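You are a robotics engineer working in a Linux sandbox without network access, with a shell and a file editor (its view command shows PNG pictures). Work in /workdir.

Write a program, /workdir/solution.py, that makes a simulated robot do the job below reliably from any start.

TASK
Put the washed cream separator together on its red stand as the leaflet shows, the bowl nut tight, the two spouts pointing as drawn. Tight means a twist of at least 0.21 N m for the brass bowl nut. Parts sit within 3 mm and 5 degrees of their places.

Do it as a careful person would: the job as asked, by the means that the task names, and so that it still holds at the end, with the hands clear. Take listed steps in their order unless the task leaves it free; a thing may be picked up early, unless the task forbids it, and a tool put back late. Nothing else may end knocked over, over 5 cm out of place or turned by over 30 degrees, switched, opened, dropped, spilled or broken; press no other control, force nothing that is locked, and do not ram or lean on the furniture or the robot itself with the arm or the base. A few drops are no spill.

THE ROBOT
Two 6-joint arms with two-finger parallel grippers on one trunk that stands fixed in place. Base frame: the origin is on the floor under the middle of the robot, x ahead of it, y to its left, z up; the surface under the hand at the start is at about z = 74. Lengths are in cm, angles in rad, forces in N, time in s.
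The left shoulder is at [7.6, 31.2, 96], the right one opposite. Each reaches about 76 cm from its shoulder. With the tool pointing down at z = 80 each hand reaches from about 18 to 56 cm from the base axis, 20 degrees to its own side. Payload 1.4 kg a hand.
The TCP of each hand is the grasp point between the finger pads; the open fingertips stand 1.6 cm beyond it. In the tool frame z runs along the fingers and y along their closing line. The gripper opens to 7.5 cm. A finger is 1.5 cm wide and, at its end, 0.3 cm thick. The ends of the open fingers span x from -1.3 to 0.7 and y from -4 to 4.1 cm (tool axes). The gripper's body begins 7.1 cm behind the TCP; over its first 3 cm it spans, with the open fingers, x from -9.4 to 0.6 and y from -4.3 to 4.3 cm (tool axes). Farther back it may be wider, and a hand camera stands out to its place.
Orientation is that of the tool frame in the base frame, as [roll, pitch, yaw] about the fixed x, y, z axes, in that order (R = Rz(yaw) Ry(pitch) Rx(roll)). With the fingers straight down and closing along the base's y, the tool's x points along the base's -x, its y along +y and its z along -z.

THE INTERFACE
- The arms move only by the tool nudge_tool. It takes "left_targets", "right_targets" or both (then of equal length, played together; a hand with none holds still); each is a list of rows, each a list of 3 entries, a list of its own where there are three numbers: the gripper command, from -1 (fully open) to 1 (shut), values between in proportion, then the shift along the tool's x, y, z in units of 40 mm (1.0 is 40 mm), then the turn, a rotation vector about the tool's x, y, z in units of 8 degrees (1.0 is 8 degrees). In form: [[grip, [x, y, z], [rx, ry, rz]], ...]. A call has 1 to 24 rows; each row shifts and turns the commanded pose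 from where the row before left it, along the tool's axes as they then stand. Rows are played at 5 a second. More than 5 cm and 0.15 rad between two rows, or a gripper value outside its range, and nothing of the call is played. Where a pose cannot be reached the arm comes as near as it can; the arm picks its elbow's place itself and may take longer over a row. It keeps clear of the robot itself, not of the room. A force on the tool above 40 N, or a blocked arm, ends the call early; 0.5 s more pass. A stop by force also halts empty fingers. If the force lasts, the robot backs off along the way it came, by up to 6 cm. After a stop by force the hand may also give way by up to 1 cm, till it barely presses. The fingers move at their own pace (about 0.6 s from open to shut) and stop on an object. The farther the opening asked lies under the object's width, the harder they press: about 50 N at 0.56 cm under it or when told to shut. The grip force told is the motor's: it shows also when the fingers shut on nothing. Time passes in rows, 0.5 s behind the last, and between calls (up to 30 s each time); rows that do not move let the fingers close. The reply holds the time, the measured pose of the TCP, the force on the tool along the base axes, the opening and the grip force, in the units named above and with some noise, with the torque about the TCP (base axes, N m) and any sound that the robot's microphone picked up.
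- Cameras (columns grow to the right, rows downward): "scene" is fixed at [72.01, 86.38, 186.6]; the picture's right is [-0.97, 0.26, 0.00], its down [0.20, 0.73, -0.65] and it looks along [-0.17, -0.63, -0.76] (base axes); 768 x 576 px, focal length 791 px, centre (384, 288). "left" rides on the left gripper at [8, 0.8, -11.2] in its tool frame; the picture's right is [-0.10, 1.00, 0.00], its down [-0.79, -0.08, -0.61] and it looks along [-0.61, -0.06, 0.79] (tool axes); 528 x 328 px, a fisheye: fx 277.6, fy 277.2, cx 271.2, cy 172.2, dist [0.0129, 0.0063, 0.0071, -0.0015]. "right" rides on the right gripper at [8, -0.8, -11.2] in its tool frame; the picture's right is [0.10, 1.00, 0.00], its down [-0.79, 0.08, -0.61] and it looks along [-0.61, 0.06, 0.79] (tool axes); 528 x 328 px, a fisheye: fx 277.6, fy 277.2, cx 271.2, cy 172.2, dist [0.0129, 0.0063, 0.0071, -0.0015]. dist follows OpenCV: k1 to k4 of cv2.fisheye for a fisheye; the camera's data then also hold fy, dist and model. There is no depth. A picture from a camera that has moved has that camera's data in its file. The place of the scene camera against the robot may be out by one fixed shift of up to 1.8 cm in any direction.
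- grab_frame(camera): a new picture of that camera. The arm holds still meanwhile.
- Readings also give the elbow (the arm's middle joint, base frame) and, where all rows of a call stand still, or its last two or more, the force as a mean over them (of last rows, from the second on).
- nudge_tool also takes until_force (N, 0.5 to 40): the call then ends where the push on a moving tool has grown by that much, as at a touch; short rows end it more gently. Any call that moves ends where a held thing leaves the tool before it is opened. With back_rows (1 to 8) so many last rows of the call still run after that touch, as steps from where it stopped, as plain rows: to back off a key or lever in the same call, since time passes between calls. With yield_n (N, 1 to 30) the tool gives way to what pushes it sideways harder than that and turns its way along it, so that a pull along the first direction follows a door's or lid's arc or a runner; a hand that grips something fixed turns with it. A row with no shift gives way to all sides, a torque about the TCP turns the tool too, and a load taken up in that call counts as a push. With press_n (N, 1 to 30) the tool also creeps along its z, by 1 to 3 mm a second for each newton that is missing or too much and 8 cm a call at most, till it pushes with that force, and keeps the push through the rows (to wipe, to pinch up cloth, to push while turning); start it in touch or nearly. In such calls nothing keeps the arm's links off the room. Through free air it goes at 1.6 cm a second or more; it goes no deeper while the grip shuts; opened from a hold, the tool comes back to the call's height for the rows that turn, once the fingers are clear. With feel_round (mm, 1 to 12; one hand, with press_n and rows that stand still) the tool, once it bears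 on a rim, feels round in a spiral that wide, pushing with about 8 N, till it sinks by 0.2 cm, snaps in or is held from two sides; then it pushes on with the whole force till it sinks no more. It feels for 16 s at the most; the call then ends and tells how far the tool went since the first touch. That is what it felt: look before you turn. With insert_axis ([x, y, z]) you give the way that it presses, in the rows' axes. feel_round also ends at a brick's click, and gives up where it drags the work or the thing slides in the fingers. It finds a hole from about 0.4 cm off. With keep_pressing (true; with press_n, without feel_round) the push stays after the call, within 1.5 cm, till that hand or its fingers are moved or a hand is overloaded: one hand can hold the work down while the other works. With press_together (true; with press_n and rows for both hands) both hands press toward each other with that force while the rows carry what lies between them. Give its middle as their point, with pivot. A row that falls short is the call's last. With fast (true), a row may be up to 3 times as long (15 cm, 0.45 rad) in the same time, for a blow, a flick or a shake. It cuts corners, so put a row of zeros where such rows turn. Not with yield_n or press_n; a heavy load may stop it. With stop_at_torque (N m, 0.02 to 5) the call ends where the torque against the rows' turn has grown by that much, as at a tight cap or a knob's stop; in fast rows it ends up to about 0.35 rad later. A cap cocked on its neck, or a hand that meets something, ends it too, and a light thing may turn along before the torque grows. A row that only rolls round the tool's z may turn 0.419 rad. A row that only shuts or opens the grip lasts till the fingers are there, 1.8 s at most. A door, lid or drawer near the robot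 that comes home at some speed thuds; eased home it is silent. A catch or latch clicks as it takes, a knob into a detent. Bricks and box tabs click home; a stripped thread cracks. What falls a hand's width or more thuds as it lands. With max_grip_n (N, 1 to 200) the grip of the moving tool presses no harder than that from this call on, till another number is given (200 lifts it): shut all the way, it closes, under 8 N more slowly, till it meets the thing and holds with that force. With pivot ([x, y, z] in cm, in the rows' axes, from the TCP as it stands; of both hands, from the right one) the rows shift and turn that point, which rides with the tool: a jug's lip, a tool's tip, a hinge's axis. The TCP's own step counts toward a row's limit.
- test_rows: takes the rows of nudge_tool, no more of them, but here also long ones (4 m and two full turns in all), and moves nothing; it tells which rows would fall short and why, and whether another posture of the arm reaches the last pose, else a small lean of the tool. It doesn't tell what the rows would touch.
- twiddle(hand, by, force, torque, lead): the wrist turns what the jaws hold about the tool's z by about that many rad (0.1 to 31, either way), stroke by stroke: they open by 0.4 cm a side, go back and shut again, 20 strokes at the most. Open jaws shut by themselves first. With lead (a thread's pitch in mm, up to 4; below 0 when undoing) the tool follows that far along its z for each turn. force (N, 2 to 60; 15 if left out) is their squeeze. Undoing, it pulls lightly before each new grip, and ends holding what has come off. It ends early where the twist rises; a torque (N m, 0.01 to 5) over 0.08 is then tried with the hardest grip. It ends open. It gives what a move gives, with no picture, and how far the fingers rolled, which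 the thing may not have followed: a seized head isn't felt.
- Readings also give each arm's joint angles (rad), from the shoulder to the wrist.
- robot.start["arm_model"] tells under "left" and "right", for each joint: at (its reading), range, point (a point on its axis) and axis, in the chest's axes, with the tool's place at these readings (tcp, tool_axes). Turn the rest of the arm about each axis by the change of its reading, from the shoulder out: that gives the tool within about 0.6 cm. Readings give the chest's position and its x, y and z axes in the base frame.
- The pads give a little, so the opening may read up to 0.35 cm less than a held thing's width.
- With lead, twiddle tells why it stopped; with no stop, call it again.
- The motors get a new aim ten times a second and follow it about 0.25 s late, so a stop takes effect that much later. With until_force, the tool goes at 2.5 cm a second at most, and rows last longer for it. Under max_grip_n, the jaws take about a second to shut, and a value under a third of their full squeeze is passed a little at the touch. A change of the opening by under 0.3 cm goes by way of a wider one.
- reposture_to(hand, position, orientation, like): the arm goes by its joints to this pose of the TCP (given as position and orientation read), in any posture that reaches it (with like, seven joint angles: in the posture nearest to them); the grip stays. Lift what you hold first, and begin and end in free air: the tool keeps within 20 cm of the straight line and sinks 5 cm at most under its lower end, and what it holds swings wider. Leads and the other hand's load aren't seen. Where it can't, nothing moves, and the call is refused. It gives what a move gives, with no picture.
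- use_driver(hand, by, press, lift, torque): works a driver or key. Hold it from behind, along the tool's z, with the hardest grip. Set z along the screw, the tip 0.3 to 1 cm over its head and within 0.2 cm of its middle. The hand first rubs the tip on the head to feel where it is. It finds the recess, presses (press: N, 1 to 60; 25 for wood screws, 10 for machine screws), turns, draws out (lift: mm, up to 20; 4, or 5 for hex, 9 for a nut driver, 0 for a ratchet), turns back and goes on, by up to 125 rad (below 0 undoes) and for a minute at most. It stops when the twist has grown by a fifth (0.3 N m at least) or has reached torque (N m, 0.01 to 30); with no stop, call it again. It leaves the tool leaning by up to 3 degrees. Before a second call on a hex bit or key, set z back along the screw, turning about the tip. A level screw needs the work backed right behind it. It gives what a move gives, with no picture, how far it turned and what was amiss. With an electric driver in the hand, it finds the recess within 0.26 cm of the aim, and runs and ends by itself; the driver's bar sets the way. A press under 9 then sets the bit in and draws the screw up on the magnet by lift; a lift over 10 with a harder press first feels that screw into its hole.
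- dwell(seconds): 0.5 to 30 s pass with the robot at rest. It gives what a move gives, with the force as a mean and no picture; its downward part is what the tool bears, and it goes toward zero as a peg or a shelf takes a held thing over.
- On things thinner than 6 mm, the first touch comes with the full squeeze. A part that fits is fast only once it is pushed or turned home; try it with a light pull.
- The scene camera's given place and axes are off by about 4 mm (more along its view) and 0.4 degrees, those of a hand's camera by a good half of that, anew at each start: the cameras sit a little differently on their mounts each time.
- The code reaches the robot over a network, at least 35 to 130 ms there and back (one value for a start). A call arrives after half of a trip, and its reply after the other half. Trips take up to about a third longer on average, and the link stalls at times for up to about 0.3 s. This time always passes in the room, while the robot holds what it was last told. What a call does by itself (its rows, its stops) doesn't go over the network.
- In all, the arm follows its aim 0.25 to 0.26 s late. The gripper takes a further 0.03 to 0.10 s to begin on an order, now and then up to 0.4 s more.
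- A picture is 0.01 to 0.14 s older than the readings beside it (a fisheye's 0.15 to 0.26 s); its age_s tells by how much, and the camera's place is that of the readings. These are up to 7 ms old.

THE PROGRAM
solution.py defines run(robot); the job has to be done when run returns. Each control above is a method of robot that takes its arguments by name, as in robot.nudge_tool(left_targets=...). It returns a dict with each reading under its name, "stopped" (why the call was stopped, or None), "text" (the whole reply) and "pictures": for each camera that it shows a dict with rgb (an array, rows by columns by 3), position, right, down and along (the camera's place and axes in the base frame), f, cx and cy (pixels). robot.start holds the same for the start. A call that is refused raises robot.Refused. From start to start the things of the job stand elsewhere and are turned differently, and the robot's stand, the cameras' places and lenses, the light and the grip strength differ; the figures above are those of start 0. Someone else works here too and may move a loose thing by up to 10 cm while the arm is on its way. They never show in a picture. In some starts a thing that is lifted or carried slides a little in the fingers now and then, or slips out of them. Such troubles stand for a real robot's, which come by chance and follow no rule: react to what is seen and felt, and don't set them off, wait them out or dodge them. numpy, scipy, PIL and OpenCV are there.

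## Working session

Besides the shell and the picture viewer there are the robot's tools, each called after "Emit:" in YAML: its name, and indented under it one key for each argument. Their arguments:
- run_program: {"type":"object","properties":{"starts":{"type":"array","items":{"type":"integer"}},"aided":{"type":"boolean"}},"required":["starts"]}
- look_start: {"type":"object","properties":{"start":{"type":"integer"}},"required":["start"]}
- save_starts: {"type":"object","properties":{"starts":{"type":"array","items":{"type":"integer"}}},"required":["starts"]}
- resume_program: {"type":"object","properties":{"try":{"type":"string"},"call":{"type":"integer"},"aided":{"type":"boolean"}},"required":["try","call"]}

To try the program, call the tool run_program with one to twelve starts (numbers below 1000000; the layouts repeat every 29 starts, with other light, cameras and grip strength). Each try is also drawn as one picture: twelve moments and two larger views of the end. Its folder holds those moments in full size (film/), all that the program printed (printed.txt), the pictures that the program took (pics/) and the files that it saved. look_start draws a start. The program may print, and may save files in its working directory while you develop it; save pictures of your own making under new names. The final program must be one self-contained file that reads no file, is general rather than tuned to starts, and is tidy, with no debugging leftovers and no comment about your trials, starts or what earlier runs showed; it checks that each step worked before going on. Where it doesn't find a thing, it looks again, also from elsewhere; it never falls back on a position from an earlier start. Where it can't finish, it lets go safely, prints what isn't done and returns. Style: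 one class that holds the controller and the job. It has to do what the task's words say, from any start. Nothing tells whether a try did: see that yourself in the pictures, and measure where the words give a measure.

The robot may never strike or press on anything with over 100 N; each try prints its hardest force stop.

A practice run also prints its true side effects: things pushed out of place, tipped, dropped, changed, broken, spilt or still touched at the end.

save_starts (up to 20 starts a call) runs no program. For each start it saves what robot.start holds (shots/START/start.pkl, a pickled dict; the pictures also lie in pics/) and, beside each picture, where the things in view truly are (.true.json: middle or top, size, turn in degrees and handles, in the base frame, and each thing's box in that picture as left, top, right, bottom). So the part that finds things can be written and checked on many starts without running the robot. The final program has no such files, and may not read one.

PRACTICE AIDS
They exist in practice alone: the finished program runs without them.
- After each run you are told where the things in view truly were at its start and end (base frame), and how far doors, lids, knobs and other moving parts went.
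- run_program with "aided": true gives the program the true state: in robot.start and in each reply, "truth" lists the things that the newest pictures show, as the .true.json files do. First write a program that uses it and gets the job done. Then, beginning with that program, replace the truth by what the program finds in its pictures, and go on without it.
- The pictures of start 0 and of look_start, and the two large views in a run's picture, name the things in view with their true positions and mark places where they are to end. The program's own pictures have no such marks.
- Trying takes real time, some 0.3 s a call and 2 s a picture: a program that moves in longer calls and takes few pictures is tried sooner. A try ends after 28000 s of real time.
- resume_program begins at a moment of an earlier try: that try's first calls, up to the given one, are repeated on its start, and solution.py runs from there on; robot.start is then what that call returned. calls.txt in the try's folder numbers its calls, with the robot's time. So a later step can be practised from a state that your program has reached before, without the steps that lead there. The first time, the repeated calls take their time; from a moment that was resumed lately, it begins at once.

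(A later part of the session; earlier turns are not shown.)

```bash
cd /workdir/runs; for d in $(grep -l "A.grasp(o,hood" */solution.py); do echo $d; tail -n 30 $(dirname $d)/printed.txt | grep "^    " | cut -c1-260 | tail -8; done; cat ../dev/j4.py | cut -c1-240; sed -n '/^TURNPLAN/,/^STEP white/p' 036_start20/trace.txt | grep "screw\|TURNPLAN" | cut -c1-170 | awk 'NR<8 || NR>38'; grep -h TURNPLAN 028_*/trace.txt 030_*/trace.txt 036_*/trace.txt | sort -k3 -n | awk '{print $3,$5,$7,$11,$15,$19}' | tr '\n' ';'
```

```text
017_start5/solution.py
    0.03 -0.06 True [48.39  2.26 90.25] 6.5 [([48.3, 2.5, 81.4], 7, 71.0)] [([48.3, 2.5, 82.9], 7, -148.0)] [([48.5, 2.1, 89.9], 7, -84.0)]
def job(A):
    st=A.get('stand'); base=A.get('base'); h='right'; nut=A.get('nut'); hood=A.get('hood'); o='left'
    A.pick(h,nut,30,.25,.3,15,opening=4.5,z=95)
    A.put(h,base,16.6,16,16.2,daz=45,steps=(16.4,),letgo=False,force=20)
    P=lambda z:np.r_[A.place(base)[:2],TABLE+z]
    g=A.goal(h,P(15.85)); A.move(h,g,pace=.15,exact=None,rest=3); A.say(h,f'press',g); print(A.thing_pose(nut)[:3,3])
    G=lambda back:pose(-back*heading(azimuth(P(0)-arm_base(o))-30*DEG))@A.grasp(o,hood,65,.5,.4,daz=-30)
    A.arms[o].grip=-1
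    A.move(o,raised(G(12),8),G(8),G(4.5),rest=3); A.say(o,'pre',G(4.5)); A.look(o)
    A.move(o,G(3.5),pace=.5,exact=True); A.move(o,G(0),pace=.7,exact=True); A.say(o,'in',G(0)); A.look(o);  A.move(o,G(0),pace=.7,exact=True); A.shut(o,25); A.say(o,'shut',G(0))
    g0=g
    about=lambda a,g:pose(P(0),spin(-a*DEG*UP))@pose(-P(0))@g
    for s in range(19):
        gs=[about(a,g) for a in range(10,81,10)]
        ok=A.move(h,*gs,exact=None,rest=3,stop_at_torque=.35); A.say(h,f'turn {s}',gs[-1])
        v=A.look(h); T=A.thing_pose(nut); print('   ',A.readings[h+'_ft_torque'][2],A.readings[o+'_ft_torque'][2],v.holding,T[:3,3],round(lean(T)/DEG,1),A.truth('base'),A.truth('hood'),A.truth('brass bowl nut'))
        a0=int(wrap(azimuth(g[:3,1])-azimuth(A.tool(h)[:3,1]))/DEG)
        A.open_to(h,4.2); g=raised(g0,T[2,3]-P(15.85)[2])
        if not ok: break
        A.move(h,*[about(a,g) for a in range(a0,-1,-10)],exact=False); A.move(h,g,exact=True); A.shut(h,20); g=raised(g,-.15)
TURNPLAN cost 2.3 turner left tilt 52 from 4 by 70 | hold tilt 78 askew 62 back 0.4 0.5s
396   l screw (46.9 2.8 91.8) miss (0.01 0.05 -0.08) (-0.0 -0.3 -0.1) F(0 1 1) Tz-0.02/-0.02 w4.36 g0.1 
399   l screw (47.7 3.2 91.6) miss (0.01 0.08 -0.18) (0.1 -0.1 -0.4) F(-6 1 -0) Tz0.07/-0.04 w2.84 g55.2 
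401   l screw (46.9 2.8 91.7) miss (-0.20 -0.11 0.37) (-0.1 -0.2 0.3) F(2 -1 1) Tz-0.05/0.0 w4.34 g0.0 
404   l screw (47.7 3.2 91.5) miss (-0.07 -0.13 -0.11) (-0.2 -0.0 -0.4) F(-7 1 -0) Tz0.06/-0.02 w2.91 g55.6 
406   l screw (46.9 2.8 91.7) miss (-0.16 -0.09 0.39) (-0.2 -0.2 -0.0) F(3 -2 -0) Tz-0.03/-0.03 w4.37 g0.1 
409   l screw (47.7 3.2 91.5) miss (-0.03 -0.00 -0.10) (0.1 -0.0 -0.6) F(-6 1 -0) Tz0.06/-0.01 w2.84 g54.7 
489   l screw (47.7 3.2 91.0) miss (-0.01 0.10 -0.25) (0.5 -0.1 -0.6) F(-7 1 1) Tz0.05/0.05 w2.79 g55.4 
491   l screw (46.9 2.8 91.2) miss (-0.23 -0.18 0.59) (-0.3 -0.5 0.3) F(2 -2 -1) Tz0.0/0.0 w4.44 g0.1 
494   l screw (47.7 3.2 91.0) miss (-0.02 0.01 -0.15) (0.2 -0.1 -0.6) F(-6 -0 0) Tz0.05/0.04 w2.87 g55.0 
496   l screw (46.9 2.8 91.2) miss (-0.25 -0.18 0.69) (-0.2 -0.5 0.6) F(1 -2 -2) Tz-0.06/0.0 w4.36 g0.1 
499   l screw (47.7 3.2 91.0) miss (0.02 0.11 -0.28) (0.2 0.1 -0.5) F(-7 2 -1) Tz0.08/0.04 w2.86 g55.2 
501   l screw (46.9 2.8 91.2) miss (-0.24 -0.18 0.70) (-0.2 -0.9 0.6) F(3 -3 0) Tz-0.03/0.06 w4.4 g0.1 
504   l screw (47.7 3.2 91.0) miss (-0.04 0.01 -0.21) (0.2 0.0 -0.5) F(-5 1 0) Tz0.05/0.03 w2.8 g55.1 
506   l screw (46.9 2.8 91.1) miss (-0.22 -0.12 0.74) (-0.3 -0.5 0.3) F(3 -3 -2) Tz-0.05/-0.01 w4.41 g0.0 
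509   l screw (47.7 3.2 90.9) miss (0.02 0.13 -0.32) (0.6 0.1 -0.5) F(-5 0 -0) Tz0.04/0.05 w2.85 g55.2 
511   l screw (46.9 2.8 91.1) miss (-0.27 -0.13 0.62) (-0.2 -0.4 0.5) F(3 -2 -0) Tz-0.03/0.01 w4.37 g0.0 
514   l screw (47.7 3.2 90.9) miss (-0.02 0.05 -0.21) (0.4 0.0 -0.5) F(-6 0 0) Tz0.04/0.01 w2.88 g54.4 
516   l screw (46.9 2.8 91.1) miss (-0.32 -0.12 0.62) (-0.1 -0.4 0.4) F(3 -3 0) Tz-0.07/0.01 w4.38 g0.0 
519   l screw (47.7 3.2 90.9) miss (-0.02 0.10 -0.22) (0.5 0.1 -0.6) F(-4 0 1) Tz0.04/0.06 w2.83 g55.4 
521   l screw (46.9 2.8 91.0) miss (-0.24 -0.17 0.59) (-0.3 -0.7 0.5) F(3 -2 0) Tz-0.02/0.03 w4.43 g0.0 
524   l screw (47.7 3.2 90.8) miss (-0.04 0.04 -0.15) (0.2 -0.2 -0.6) F(-6 1 0) Tz0.0/0.07 w2.86 g54.5 
526   l screw (46.9 2.8 91.0) miss (-0.34 -0.20 0.68) (-0.1 -0.6 0.3) F(1 -0 -2) Tz-0.03/0.01 w4.47 g0.0 
529   l screw (47.7 3.2 90.8) miss (0.00 0.10 -0.31) (0.3 -0.1 -0.6) F(-7 2 0) Tz0.08/0.03 w2.87 g54.7 
531   l screw (46.9 2.8 91.0) miss (-0.29 -0.19 0.67) (-0.3 -0.5 0.4) F(2 -2 -0) Tz-0.05/-0.02 w4.38 g0.2 
534   l screw (47.7 3.2 90.8) miss (-0.03 0.05 -0.24) (-0.0 -0.1 -0.4) F(-6 1 -0) Tz0.06/0.04 w2.82 g54.7 
536   l screw (46.9 2.8 90.9) miss (-0.33 -0.16 0.56) (-0.4 -0.8 0.6) F(3 -2 -1) Tz-0.05/0.03 w4.45 g0.1 
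539   l screw (47.7 3.2 90.7) miss (0.01 0.01 -0.15) (0.1 0.0 -0.7) F(-6 1 1) Tz0.01/-0.01 w2.85 g55.3 
541   l screw (46.9 2.8 90.9) miss (-0.34 -0.14 0.59) (-0.2 -0.3 0.5) F(3 -2 -1) Tz-0.08/0.02 w4.43 g0.1 
544   l screw (47.7 3.2 90.7) miss (-0.00 0.07 -0.23) (0.1 0.0 -0.5) F(-6 0 0) Tz0.02/0.06 w2.87 g55.1 
546   l screw (46.9 2.8 90.9) miss (-0.31 -0.19 0.59) (-0.1 -0.8 0.4) F(4 -2 1) Tz-0.04/0.04 w4.4 g0.0 
549   l screw (47.7 3.2 90.7) miss (0.01 0.13 -0.18) (-0.0 0.3 -0.8) F(-6 2 0) Tz0.09/-0.01 w2.82 g55.4 
551   l screw (46.9 2.8 90.9) miss (-0.31 -0.20 0.58) (-0.3 -0.5 0.3) F(1 -0 -0) Tz-0.02/0.02 w4.42 g0.1 
554   l screw (47.7 3.2 90.7) miss (0.44 0.18 -0.24) (0.6 -0.6 -44.9) F(3 -2 2) Tz-0.11/0.07 w2.8 g55.3 stopped in row 5 (left hand): the torque grew by the amount asked;
556   l screw (46.9 2.8 90.9) miss (0.06 -0.23 0.16) (-0.2 -0.6 -0.5) F(2 -1 1) Tz-0.03/-0.03 w4.4 g0.2 
559   l screw (47.7 3.2 90.7) miss (0.67 0.25 -0.12) (0.4 -0.2 -64.2) F(3 -2 2) Tz-0.12/0.01 w2.83 g55.6 stopped in row 3 (left hand): the torque grew by the amount asked
561   l screw (46.9 2.8 90.9) miss (0.03 -0.09 0.06) (0.1 -0.3 -0.1) F(-1 0 -1) Tz-0.09/-0.02 w4.42 g0.1 
2.0 right 0 100 78 0.4;2.3 left 52 70 78 0.4;2.3 left 52 70 78 0.4;2.3 left 52 70 78 0.4;2.3 left 52 80 78 0.4;2.3 right 52 70 78 0.4;2.3 right 52 70 78 0.4;2.5 right 20 120 78 0.4;2.5 right 20 120 78 0.4;2.5 right 30 100 78 0.4;2.5 right 30 100 78 0.4;2.5 right 52 70 78 0.4;2.5 right 52 70 78 0.4;2.5 right 72 70 78 0.4;2.6 left 63 70 75 0.4;2.6 right 68 70 78 0.4;2.7 left 58 60 78 0.4;2.7 right 52 60 78 0.4;2.7 right 63 80 75 0.4;2.7 right 72 70 78 0.4;2.8 right 20 100 78 0.4;2.8 right 68 70 78 0.4;2.8 right 72 60 78 0.4;2.8 right 78 60 78 0.4;2.9 left 30 110 78 0.4;2.9 right 72 70 78 0.4;3.0 right 68 60 78 0.4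;3.1 left 68 60 78 0.4;3.1 right 72 60 78 0.4;3.1 right 78 60 78 0.4;3.3 left 40 80 78 0.4;3.4 left 40 90 78 0.4;3.5 left 40 70 78 0.4;3.6 left 40 80 78 0.4;96.8 left 78 20 75 0.4;102.9 left 78 20 75 0.4;104.3 left 78 20 75 0.4;
```

View /workdir/v/z18.png

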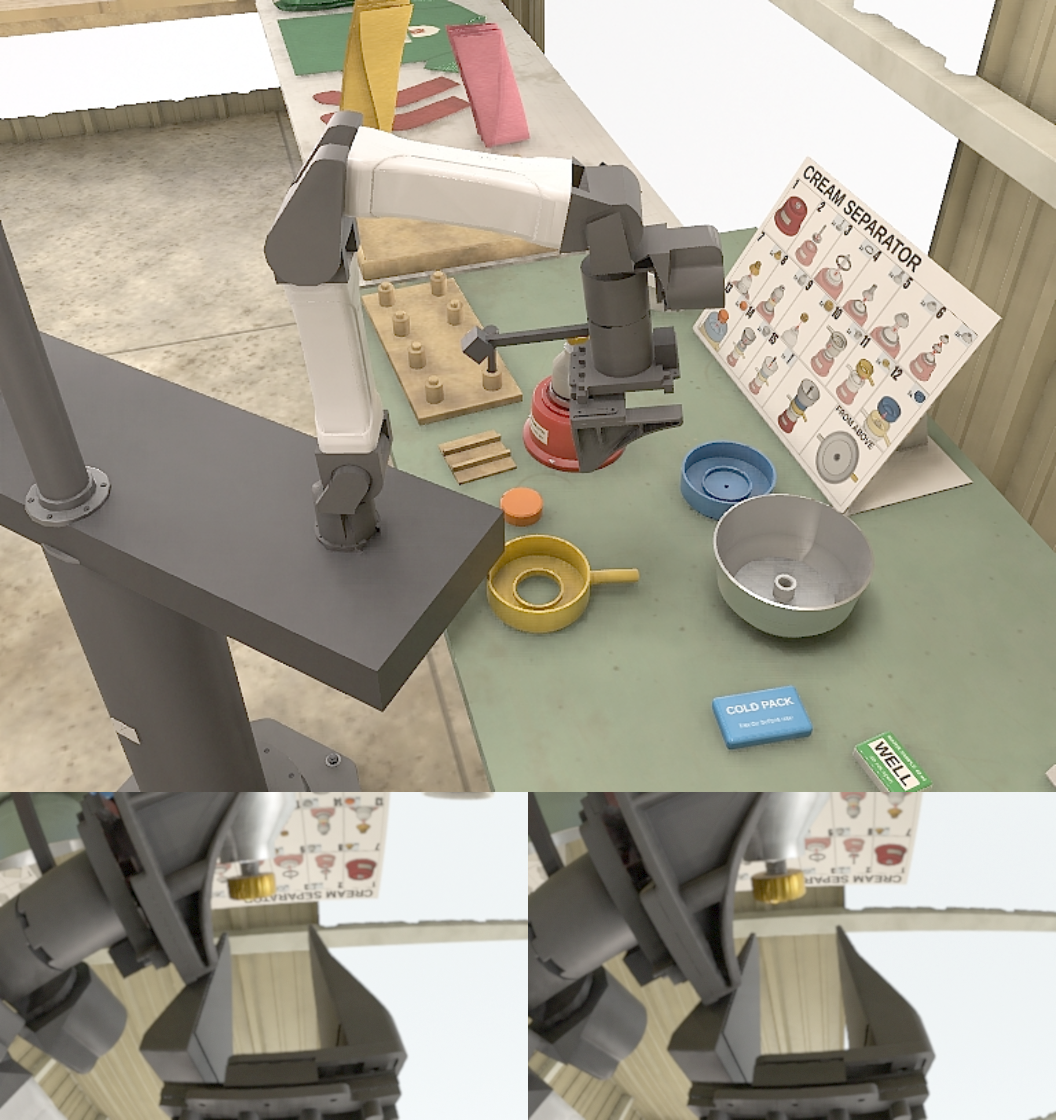

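```bash
cd /workdir; wc src/*; cat src/g_job.py
```

```text
   259   1530  10650 src/a_geom.py
   375   2883  21874 src/b_vision.py
   488   3148  26528 src/c_filter.py
   128    722   6776 src/d_find.py
   250   1735  15975 src/e_plan.py
   104    644   5541 src/f_motion.py
   498   2700  25332 src/g_job.py
  2102  13362 112676 total

    # ------------------------------------------------------------ picking up

    def hover(self, hand, thing, tool, opening):
        """Brings the tool to this pose counted from a part's place, and sees that the part is still there."""
        self.park(OTHER[hand])
        self.arms[hand].grip = 1 - opening / 3.75
        yaw = thing.yaw
        for _ in range(3):
            self.travel(hand, pose(self.place(thing)) @ tool, rest=3)
            view = self.look(hand)
            if not (thing.fitted or seen(view, thing) or seen(self.look("scene"), thing)):
                self.find_again(view, thing)
                raise Mishap(f"the {thing.kind} is not where it was")
            if abs(wrap(thing.yaw - yaw)) > 8 * DEG:
                raise Mishap(f"the {thing.kind} points another way than it seemed")
            if norm(self.miss(hand, pose(self.place(thing)) @ tool)[:3]) < 1.2:
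                return

    def drag(self, plan):
        """Draws a part that is too far off for a grip nearer over the table."""
        hand, thing = plan.hand, plan.thing
        self.hover(hand, thing, raised(plan.tool, 3), 0)
        touch = pose(self.place(thing)) @ plan.tool
        self.settle(hand, raised(touch, 1.5), tolerance=0.2)
        self.move(hand, raised(touch, -0.8), pace=0.4, rest=3, lead="now", until_force=18)
        self.move(hand, pose(plan.pull) @ raised(touch, -0.8), pace=0.4, rest=3, lead="same")
        self.move(hand, pose(plan.pull) @ raised(touch, 3.5), pace=0.8, rest=3)
        self.state[thing.slot] += 0.7 * plan.pull
        self.doubt(thing, 1.0)
        view = self.look(hand)
        if not seen(view, thing):
            self.find_again(view, thing)

    def pick(self, plan, lift):
        """Takes a part as planned and lifts it by so much."""
        hand, thing, way, arm = plan.hand, plan.thing, plan.way, self.arms[plan.hand]
        clear = thing.shape.height - way.floor

        def grasp(height=0.0):
            return pose(self.place(thing) + height * UP, spin(plan.bearing * UP)) @ plan.approach

        self.hover(hand, thing, pose(-self.place(thing)) @ grasp(clear + 2), way.opening)
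        self.move(hand, grasp(clear + 0.4), pace=0.8, lead="now")
        self.settle(hand, grasp(clear + 0.4), tolerance=0.15)
        arrived = self.move(hand, grasp(), pace=0.6, lead="now", until_force=16)
        if arrived:
            self.settle(hand, grasp(), tolerance=0.12, rounds=2)
            self.shut(hand, way.force)
        if not arrived or not -min(0.45, 0.6 * way.width) < self.width(hand) - way.width < (0.45 if way.wall else 0.28):
            self.open_to(hand, way.opening)
            self.move(hand, grasp(clear + 2), pace=1, rest=3)
            self.doubt(thing, 0.6, 0.1)
            self.look("scene")
            raise Mishap(f"the fingers missed the {thing.kind}")
        self.take_up(plan)
        self.move(hand, raised(self.tool(hand), lift), pace=0.8, rest=3, lead="now")
        self.check_hold(hand)
        if not way.wall and self.thing_pose(thing)[2, 3] < (self.tool(hand) @ arm.grasp)[2, 3] - 1:
            raise Mishap(f"the {thing.kind} has slid down in the fingers")

    def take_up(self, plan):
        """Notes that the hand now holds the thing, about as planned."""
        arm, thing = self.arms[plan.hand], plan.thing
        arm.held, arm.way, arm.emptied = thing, plan.way, False
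        arm.grasp = inverse(plan.grip) @ pose(axes=spin((thing.yaw - plan.bearing) * UP))
        self.fade(plan.hand, SLIDE, 0, SLIDE_SPREAD)
        if thing.fitted:
            self.jostle(0.15)
        else:
            thing.home = self.place(thing).copy()
        self.assume(thing, None)
        thing.yaw_doubt, thing.votes = thing.yaw_doubt + (8 + 5 * plan.short) * DEG, 0
        for rider in self.things:
            if rider.fitted and rider.fitted.onto == thing.kind:
                rider.seated = None

    def holds(self, hand):
        """Measures how the part lies in the fingers, large ones also from afar; False if it is gone."""
        arm = self.arms[hand]
        if arm.emptied or self.width(hand) < arm.way.width - 1:
            return False
        sightings = [seen(self.look(hand), arm.held)]
        if arm.held.kind in LARGE_PARTS or not sightings[0]:
            sightings.append(seen(self.look("scene"), arm.held))
        arm.hold_seen = any(sightings)
        return arm.hold_seen or not arm.way.wall

    def check_hold(self, hand):
        if not self.holds(hand):
            raise Mishap(f"the {self.arms[hand].held.kind} has slipped out of the fingers")

    # ------------------------------------------------------------ putting down

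    def lower(self, hand, target, aside):
        """Lowers the held part onto its target, passing each narrow place with care; True if it got there."""
        arm, floor = self.arms[hand], target.seat + target.drop

        def goal(height):
            place = np.r_[self.centre(target)[:2] + aside, TABLE + height]
            facing = azimuth(self.thing_pose(arm.held)[:3, 0])
            may_turn = height > target.gates[0] + 1 or abs(wrap(yaw - facing)) < 10 * DEG
            return pose(place, spin((yaw if may_turn else facing) * UP)) @ inverse(self.hold(hand))

        for _ in range(3):
            yaw = self.best_yaw(hand, target)[0]
            self.travel(hand, goal(target.gates[0] + 2), rest=3)
            self.check_hold(hand)
            if norm(self.miss(hand, goal(target.gates[0] + 2)) * [1, 1, 0.7, 6, 6, 6]) < 1.3:
                break
        if target.carrier and not arm.hold_seen:
            raise Mishap(f"it cannot be seen how the {target.kind} lies in the fingers")
        for gate in target.gates:
            self.move(hand, goal(gate + 0.5), pace=0.5, rest=3, lead="now", until_force=18)
            if gate == target.gates[0] or target.kind in LARGE_PARTS:
                self.check_hold(hand)
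            self.settle(hand, goal(gate + 0.35))
        for width in (0.28, 0.45):
            free = (self.move(hand, goal(floor + 0.3), pace=0.4, rest=2, lead="now", until_force=18)
                    and self.miss(hand, goal(floor + 0.3))[2] > -0.3)
            self.move(hand, goal(floor - 0.1), pace=0.3, rest=3, lead="now" if free else "same", until_force=18)
            if target.snug:
                return self.work_in(hand, target, goal(floor - 0.1))
            # Rubbing a stacked part drags the ones under it, so fresh attempts come first.
            if self.miss(hand, goal(floor))[2] < -0.25 and (any(aside) or target.kind not in STACKED_PARTS):
                self.rub(hand, goal(floor - 0.1), width)
            felt = self.thing_pose(arm.held)[2, 3]
            self.jostle(0.08)
            self.check_hold(hand)
            frame = self.thing_pose(arm.held)
            height = max(frame[2, 3], felt - 0.15) - TABLE
            if height < floor + 0.3 and lean(frame) < 8 * DEG:
                return True
            if height > target.gates[-1] - 0.1:
                break
            self.move(hand, goal(height), pace=0.3)
        return False

    def rub(self, hand, tool, width):
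        """Takes the tool round this pose in a spiral that widens and narrows again."""
        turns = np.linspace(0, 6 * np.pi, 37)
        spiral = pose(width * np.sin(turns / 6)[:, None] * heading(turns))
        self.move(hand, spiral @ tool, pace=0.12, rest=3, lead="same", until_force=18)

    def work_in(self, hand, target, tool):
        """Rubs a snug part round, each time more toward the side that is caught; True if it is down."""
        for _ in range(4):
            self.rub(hand, tool, 0.28)
            self.check_hold(hand)
            frame = self.thing_pose(self.arms[hand].held)
            if lean(frame) > 1.8 * DEG:
                tool = pose(-0.3 * unit(frame[:3, 2] * [1, 1, 0])) @ tool
            elif frame[2, 3] > TABLE + target.seat + 0.25:
                tool = pose((self.centre(target) - frame[:3, 3]) * [1, 1, 0]) @ tool
            else:
                break
        return frame[2, 3] < TABLE + target.gates[-1] + 0.3

    def true_up(self, hand, target):
        """Uses the play of a part that is down in its seat to centre it, and to point its pipe.

        A slender part is centred where it is held, so that it is left upright.
        """
        arm = self.arms[hand]
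        guide = self.named("stand")[0] if target.kind in STACKED_PARTS else target.carrier
        for _ in range(3):
            frame = self.thing_pose(arm.held)
            middle = transform(frame, arm.held.shape.slender * arm.way.floor * UP)[0]
            turn = 0.0 if target.yaw is None else wrap(target.yaw - azimuth(frame[:3, 0]))
            step = np.r_[(self.place(guide) - middle)[:2], 0, 0, 0, turn * (abs(turn) < 10 * DEG)]
            if norm(step[:3]) < 0.09 and abs(step[5]) < DEG:
                return
            self.settle(hand, stepped(frame, step) @ inverse(self.hold(hand)), tolerance=0.06)
            self.jostle(0.08)
            self.check_hold(hand)

    def let_go(self, hand, target):
        """Opens the fingers, and takes the part to stand at its target."""
        arm = self.arms[hand]
        thing = arm.held
        thing.yaw, thing.yaw_doubt = azimuth(self.thing_pose(thing)[:3, 0]), thing.yaw_doubt + 2 * DEG
        self.open_to(hand, arm.way.opening)
        arm.held = None
        self.assume(thing, target)

    def misfit(self, thing, hand):
        """How far from its seat a fitted part is seen, with 1 as the most that will do; None if it is not seen."""
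        target, stand = self.target(thing.fitted), self.named("stand")[0]
        if thing.shape.slender:  # its foot is out of sight in a socket
            self.set_place(thing, [*self.centre(target)[:2], TABLE + target.seat], (0.05, 0.05, 0.3), target.carrier)
        else:
            self.set_place(thing, self.place(thing), (0.15, 0.15, 0.3), stand)
        thing.wobble = 4 * DEG
        views = [self.look(hand, [thing])]
        if thing.kind in LARGE_PARTS or not seen(views[0], thing):
            views.append(self.look("scene", [thing]))
        views = [view for view in views if seen(view, thing) and view.fits[thing.slot.start].score > 0.4 * target.snug]
        thing.wobble = 0.0
        if not views:
            return None
        leans = [lean(view.fits[thing.slot.start].pose) for view in views]
        leaning = norm(np.array(leans)) / 1.2 if thing.shape.slender else min(leans)
        for view in views:
            self.examine(view, [thing] if leaning < 3 * DEG and thing.kind in STACKED_PARTS else [])
        rise = (self.place(thing)[2] - self.place(stand)[2] - target.seat) / target.rise
        if thing.kind in INNER_PARTS:  # their outlines run into each other, so only their height tells
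            return rise
        return max(rise, leaning / (3 * DEG), level_gap(self.place(thing), self.centre(target)) / 0.45)

    def inspect(self, thing, hand):
        """Notes whether a fitted part sits right; one without play is then known to be just there."""
        misfit = self.misfit(thing, hand)
        if misfit is not None:
            seated = bool(misfit < 1 + 0.2 * thing.tries)
        else:
            seated = True if thing.guided and thing.kind in INNER_PARTS else None
        if seated and thing.kind not in STACKED_PARTS:
            self.assume(thing, self.target(thing.fitted))
        thing.seated = seated

    def lies_about(self, thing, place):
        """Searches the table round a place for a part that is not seen; True if it is found there."""
        self.forget(thing)
        self.look_near(np.r_[place[:2], TABLE])
        return not self.missing(thing.kind)

    def confirm(self, thing):
        """Whether a fitted part sits right. One not yet seen is looked at from afar, and searched for if it is gone."""
        for standoff in (12, 20):
            if thing.seated is None:
                self.inspect(thing, self.approach(self.place(thing) + thing.shape.height / 2 * UP, standoff))
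        if thing.seated is None:
            if self.lies_about(thing, self.place(thing)) or not thing.guided:
                raise Mishap(f"the {thing.kind} is not seen in its seat")
            self.things.append(thing)
            thing.seated = thing.tries > 1
        return thing.seated

    def put(self, hand, target):
        """Brings the held part to its target and lets go; where it is caught, it tries a little to each side."""
        thing = self.arms[hand].held
        for aside in ((0, 0), (0, 0), (0.15, 0), (-0.15, 0), (0, 0.15), (0, -0.15)):
            if self.lower(hand, target, aside):
                return self.leave(hand, target)
            rise = TABLE + target.gates[0] + 2 - self.thing_pose(thing)[2, 3]
            self.move(hand, raised(self.tool(hand), rise), pace=0.8)
        raise Mishap(f"the {thing.kind} does not go in")

    def leave(self, hand, target):
        """Lets go of a part that is down at its target, looks how it sits, and raises the hand clear of it."""
        thing = self.arms[hand].held
        if target.carrier and target.kind in LARGE_PARTS:
            self.true_up(hand, target)
        self.let_go(hand, target)
        if thing.fitted:
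            thing.guided = True
            self.inspect(thing, hand)
            thing.tries += 1
        top = TABLE + max(target.gates[0], target.seat + thing.shape.height)
        tips = transform(self.tool(hand), FINGERTIP)[0, 2]
        self.move(hand, raised(self.tool(hand), top + 1.5 - tips), pace=1, rest=3, lead="now")

    def set_down(self, hand, step):
        """Puts the held part out of the hand: back on its rest, or on a free spot of the table."""
        thing = self.arms[hand].held
        spots = [] if thing.kind in RESTS else self.free_spots(thing)
        targets = [self.target(step, spot) for spot in spots or [thing.home]]
        self.put(hand, min(targets, key=lambda target: self.best_yaw(hand, target)[1]))

    def recover(self, step):
        """Frees the hands after a mishap, and looks for a part that has been lost."""
        for hand in HANDS:
            thing = self.arms[hand].held
            if thing and self.holds(hand):
                self.set_down(hand, step)
            elif thing:
                last, target = self.thing_pose(thing)[:3, 3], self.target(step)
                self.let_go(hand, target)
                self.move(hand, raised(self.tool(hand), 3), pace=1)
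                if not self.lies_about(thing, last) and level_gap(last, self.centre(target)) < 3:
                    self.things.append(thing)  # it may have fallen into its seat

    # ------------------------------------------------------------ the bowl nut

    def steady_bowl(self, hand, base, hold):
        """Grips the bowl by the flange of its base, so that it cannot spin on the stand."""
        def grasp(back=0.0):
            return pose(self.place(base)) @ hold @ pose(-back * UP)

        self.arms[hand].grip = -1.0
        self.travel(hand, grasp(6), rest=3)
        self.look(hand)
        self.move(hand, grasp(3.5), pace=0.8, rest=3, lead="now")
        self.look(hand)
        self.settle(hand, grasp(3.5), tolerance=0.1)
        if self.move(hand, grasp(), pace=0.6, lead="now", until_force=18):
            self.settle(hand, grasp(), tolerance=0.15, rounds=1)
        self.shut(hand, FLANGE_GRIP.force)
        if abs(self.width(hand) - FLANGE_GRIP.width) > 0.6:
            raise Mishap("the fingers missed the bowl's flange")
        self.push(hand, -0.5 * UP, until_force=15)

    def nut_rise(self, base, nut):
        """How far the nut still is above the hood."""
        return self.place(nut)[2] - self.place(base)[2] + base.fitted.seat - NUT_HOME

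    def screw(self, plan, base, nut):
        """Turns the nut stroke by stroke until it is down and has taken the twist twice running.

        The bowl can rock on the stand, so the strokes keep to the axis that was seen before the first.
        """
        hand, way, stops, higher = plan.hand, GRIPS["nut"][0], 0, 0.0

        def on_nut(shares, height=0.0):
            turns = plan.start - np.asarray(shares, float)[..., None] * plan.stroke
            return pose(self.place(nut) + (height + higher) * UP, spin(turns * UP)) @ plan.grip

        self.arms[hand].grip = 1 - way.opening / 3.75
        self.travel(hand, on_nut(0, 3), rest=3)
        self.look(hand)
        self.move(hand, on_nut(0), pace=0.6, rest=3, lead="now", until_force=18)
        self.look(hand)
        for _ in range(int(11 * 2 * np.pi / plan.stroke)):
            self.settle(hand, on_nut(0), tolerance=0.2, rounds=1)
            self.shut(hand, NUT_GRIP)
            if not -0.4 < self.width(hand) - way.width < 0.7 or higher > 0.5:
                raise Mishap("the fingers missed the nut")
            if self.width(hand) > way.width + 0.2:  # they are on the hood's neck
                self.open_to(hand, way.opening)
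                higher += 0.15
                continue
            self.move(hand, on_nut(np.linspace(0, 1, 13), -0.2), rest=2, lead="now", stop_at_torque=NUT_TWIST)
            twisted = "torque" in (self.readings["stopped"] or "")
            done = wrap(plan.start - bearing_of(self.tool(hand))) / plan.stroke
            self.open_to(hand, way.opening)
            self.state[nut.slot] -= min(NUT_PITCH * done * plan.stroke / (2 * np.pi), self.nut_rise(base, nut)) * UP
            self.move(hand, on_nut(np.linspace(done, 0, 13)), rest=3)
            stops = stops + 1 if twisted else 0
            if stops >= (2 if self.nut_rise(base, nut) < 0.5 else 4):
                return
        raise Mishap("the nut does not come tight")

    def release_bowl(self, turner, steadier):
        self.open_to(turner, 6)
        self.move(turner, raised(self.tool(turner), 3), pace=1)
        self.park(turner)
        self.push(steadier, 0.5 * UP)
        self.open_to(steadier, 7.5)
        self.move(steadier, self.tool(steadier) @ pose(-6 * UP), pace=0.8, rest=3, lead="now")

    def tighten(self):
        """Screws the nut down with one hand while the other steadies the bowl."""
        base, nut = self.named("base")[0], self.named("nut")[0]
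        for _ in range(3):
            plan = self.plan_turning(base)
            turner, steadier = plan.hand, OTHER[plan.hand]
            try:
                self.park(turner)
                self.steady_bowl(steadier, base, plan.hold)
                self.screw(plan, base, nut)
                tight = True
            except Mishap as mishap:
                print(f"Trying again: {mishap}.")
                tight = False
            self.release_bowl(turner, steadier)
            self.set_place(nut, np.r_[self.place(base)[:2], self.place(nut)[2]], (0.1, 0.1, 0.25), base)
            self.look(steadier)
            if tight and self.nut_rise(base, nut) < 0.35:
                return
        raise Unfinished("the bowl nut could not be tightened")

    # ------------------------------------------------------------ the job

    def carry(self, plan, target, seated=False):
        """Takes a part to its target; one that is seated there already is only eased up and trued."""
        if plan.cost > IMPOSSIBLE:
            raise Mishap(f"no hand can reach the {target.kind}")
        try:
            self.pick(plan, 0.25 if seated else lift_for(plan.thing))
        except Mishap:
            self.failures.append(plan)
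            raise
        (self.leave if seated else self.put)(plan.hand, target)

    def bring_nearer(self, thing, step, later):
        """Moves a part that will be awkward to fetch in the later scene to a better place; True if it did so."""
        cost = later.plan(later.same(thing), later.target(step)).cost
        if cost < AWKWARD:
            return False
        relay = self.plan_relay(thing, step, later, self.free_spots(thing))
        drag = self.plan_drag(thing)
        if min(cost, relay.cost) > 7 and drag.risk < 1.6 and thing.shape.height < 2.5 and not thing.resting:
            self.drag(drag)
        elif relay.cost < cost - 1:
            self.carry(relay.plan, relay.target)
        else:
            return False
        return True

    def fetch_early(self, step):
        """Moves a step's part to a better place while the growing separator does not yet bar the way to it."""
        for _ in range(6):
            try:
                self.recover(step)
                later = self.imagined()
                for earlier in LEAFLET[:LEAFLET.index(step)]:
                    for thing in later.waiting(earlier.kind)[:1]:
                        later.assume(thing, later.target(earlier))
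                if not any(self.bring_nearer(self.same(thing), step, later) for thing in later.waiting(step.kind)[:1]):
                    return
            except Mishap as mishap:
                print(f"Trying again: {mishap}.")
        self.recover(step)

    def pointing_error(self, thing):
        """How far a fitted part's pipe is from the way that the leaflet shows."""
        if not (thing.fitted and thing.kind in PIPES):
            return 0.0
        stand = self.named("stand")[0]
        for marked in (stand, thing):
            for lookout in range(3):
                if marked.yaw_doubt > DEG:
                    mark = transform(self.thing_pose(marked), (8 * (marked.yaw_doubt < 1), 0, 4))[0]
                    self.look(self.approach(mark, 10 + 5 * lookout))
        if max(stand.yaw_doubt, thing.yaw_doubt) > 20 * DEG:
            raise Unfinished(f"it cannot be seen which way the {thing.kind} has to point")
        return abs(wrap(thing.yaw - stand.yaw - thing.fitted.turn))

    def off_centre(self, thing):
        """How far the play of the stacked parts has let this one stray from the stand's axis."""
        return level_gap(self.place(thing), self.place(self.named("stand")[0])) * (thing.kind in STACKED_PARTS)

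    def take_off(self, thing, step):
        """Takes a fitted part off again and puts it on a free spot of the table."""
        targets = [self.target(step, spot) for spot in self.free_spots(thing)[:4] or [thing.home]]
        self.carry(*min(((self.plan(thing, target), target) for target in targets), key=lambda way: way[0].cost))

    def fit(self, step, leeway=0):
        """Carries out one step of the leaflet, and again as long as the result is not right.

        With each try a little more is let pass. True if there was nothing to do.
        """
        for tries in range(leeway, 11):
            try:
                self.recover(step)
                placed = [thing for thing in self.things if thing.fitted == step]
                thing = (placed or self.loose(step.kind))[0]
                error = self.pointing_error(thing) if placed and self.confirm(thing) else np.pi
                if error > (1.8 + 0.3 * tries) * DEG or self.off_centre(thing) > 0.15 + 0.025 * tries:
                    if placed or not self.bring_nearer(thing, step, self):
                        self.carry(self.plan(thing, self.target(step)), self.target(step), seated=error < 8 * DEG)
                elif step.onto in PIPES and tries < 6 and max(map(self.pointing_error, self.things)) > 3.5 * DEG:
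                    print(f"A spout has turned under the {thing.kind}, which has to come off again.")
                    self.take_off(thing, step)
                    self.fit(self.named(step.onto)[0].fitted)
                else:
                    return tries == leeway
            except Mishap as mishap:
                print(f"Trying again: {mishap}.")
        raise Unfinished(f"the {step.kind} could not be fitted")

    def stand_down(self, step):
        """Puts down what is still held and takes both hands clear."""
        for action in (partial(self.recover, step), *(partial(self.park, hand) for hand in HANDS)):
            try:
                action()
            except (Mishap, Unfinished) as trouble:
                print(f"While clearing away: {trouble}.")

    def review(self):
        """Looks the finished separator over with the hands clear, and names the parts that are not right."""
        for hand in HANDS:
            self.park(hand)
        self.jostle(0.15)
        view = self.look("scene")
        visible = [thing for thing in self.things if thing.kind in (*STACKED_PARTS, "plug")]
        return [thing.kind for thing in visible
                if seen(view, thing) is False or self.off_centre(thing) > 0.35 or self.pointing_error(thing) > 5 * DEG]

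    def run(self):
        steps = list(LEAFLET)
        try:
            self.survey()
            for step in LEAFLET[1:]:
                self.fetch_early(step)
            while steps:
                self.fit(steps[0])
                if steps[0].kind == "nut":
                    self.tighten()
                steps.pop(0)
            for _ in range(3):  # putting the plug in may have shifted the tank
                if all([self.fit(step, leeway=2) for step in LEAFLET[-2:]]):
                    break
            wrong = self.review()
            print(f"Not sitting right: {', '.join(wrong)}." if wrong else "The cream separator is put together.")
        except (Mishap, Unfinished) as trouble:
            print(f"Stopped: {trouble}. Not done: {', '.join(step.kind for step in steps) or 'the last check'}.")
        self.stand_down((steps or LEAFLET)[0])
```

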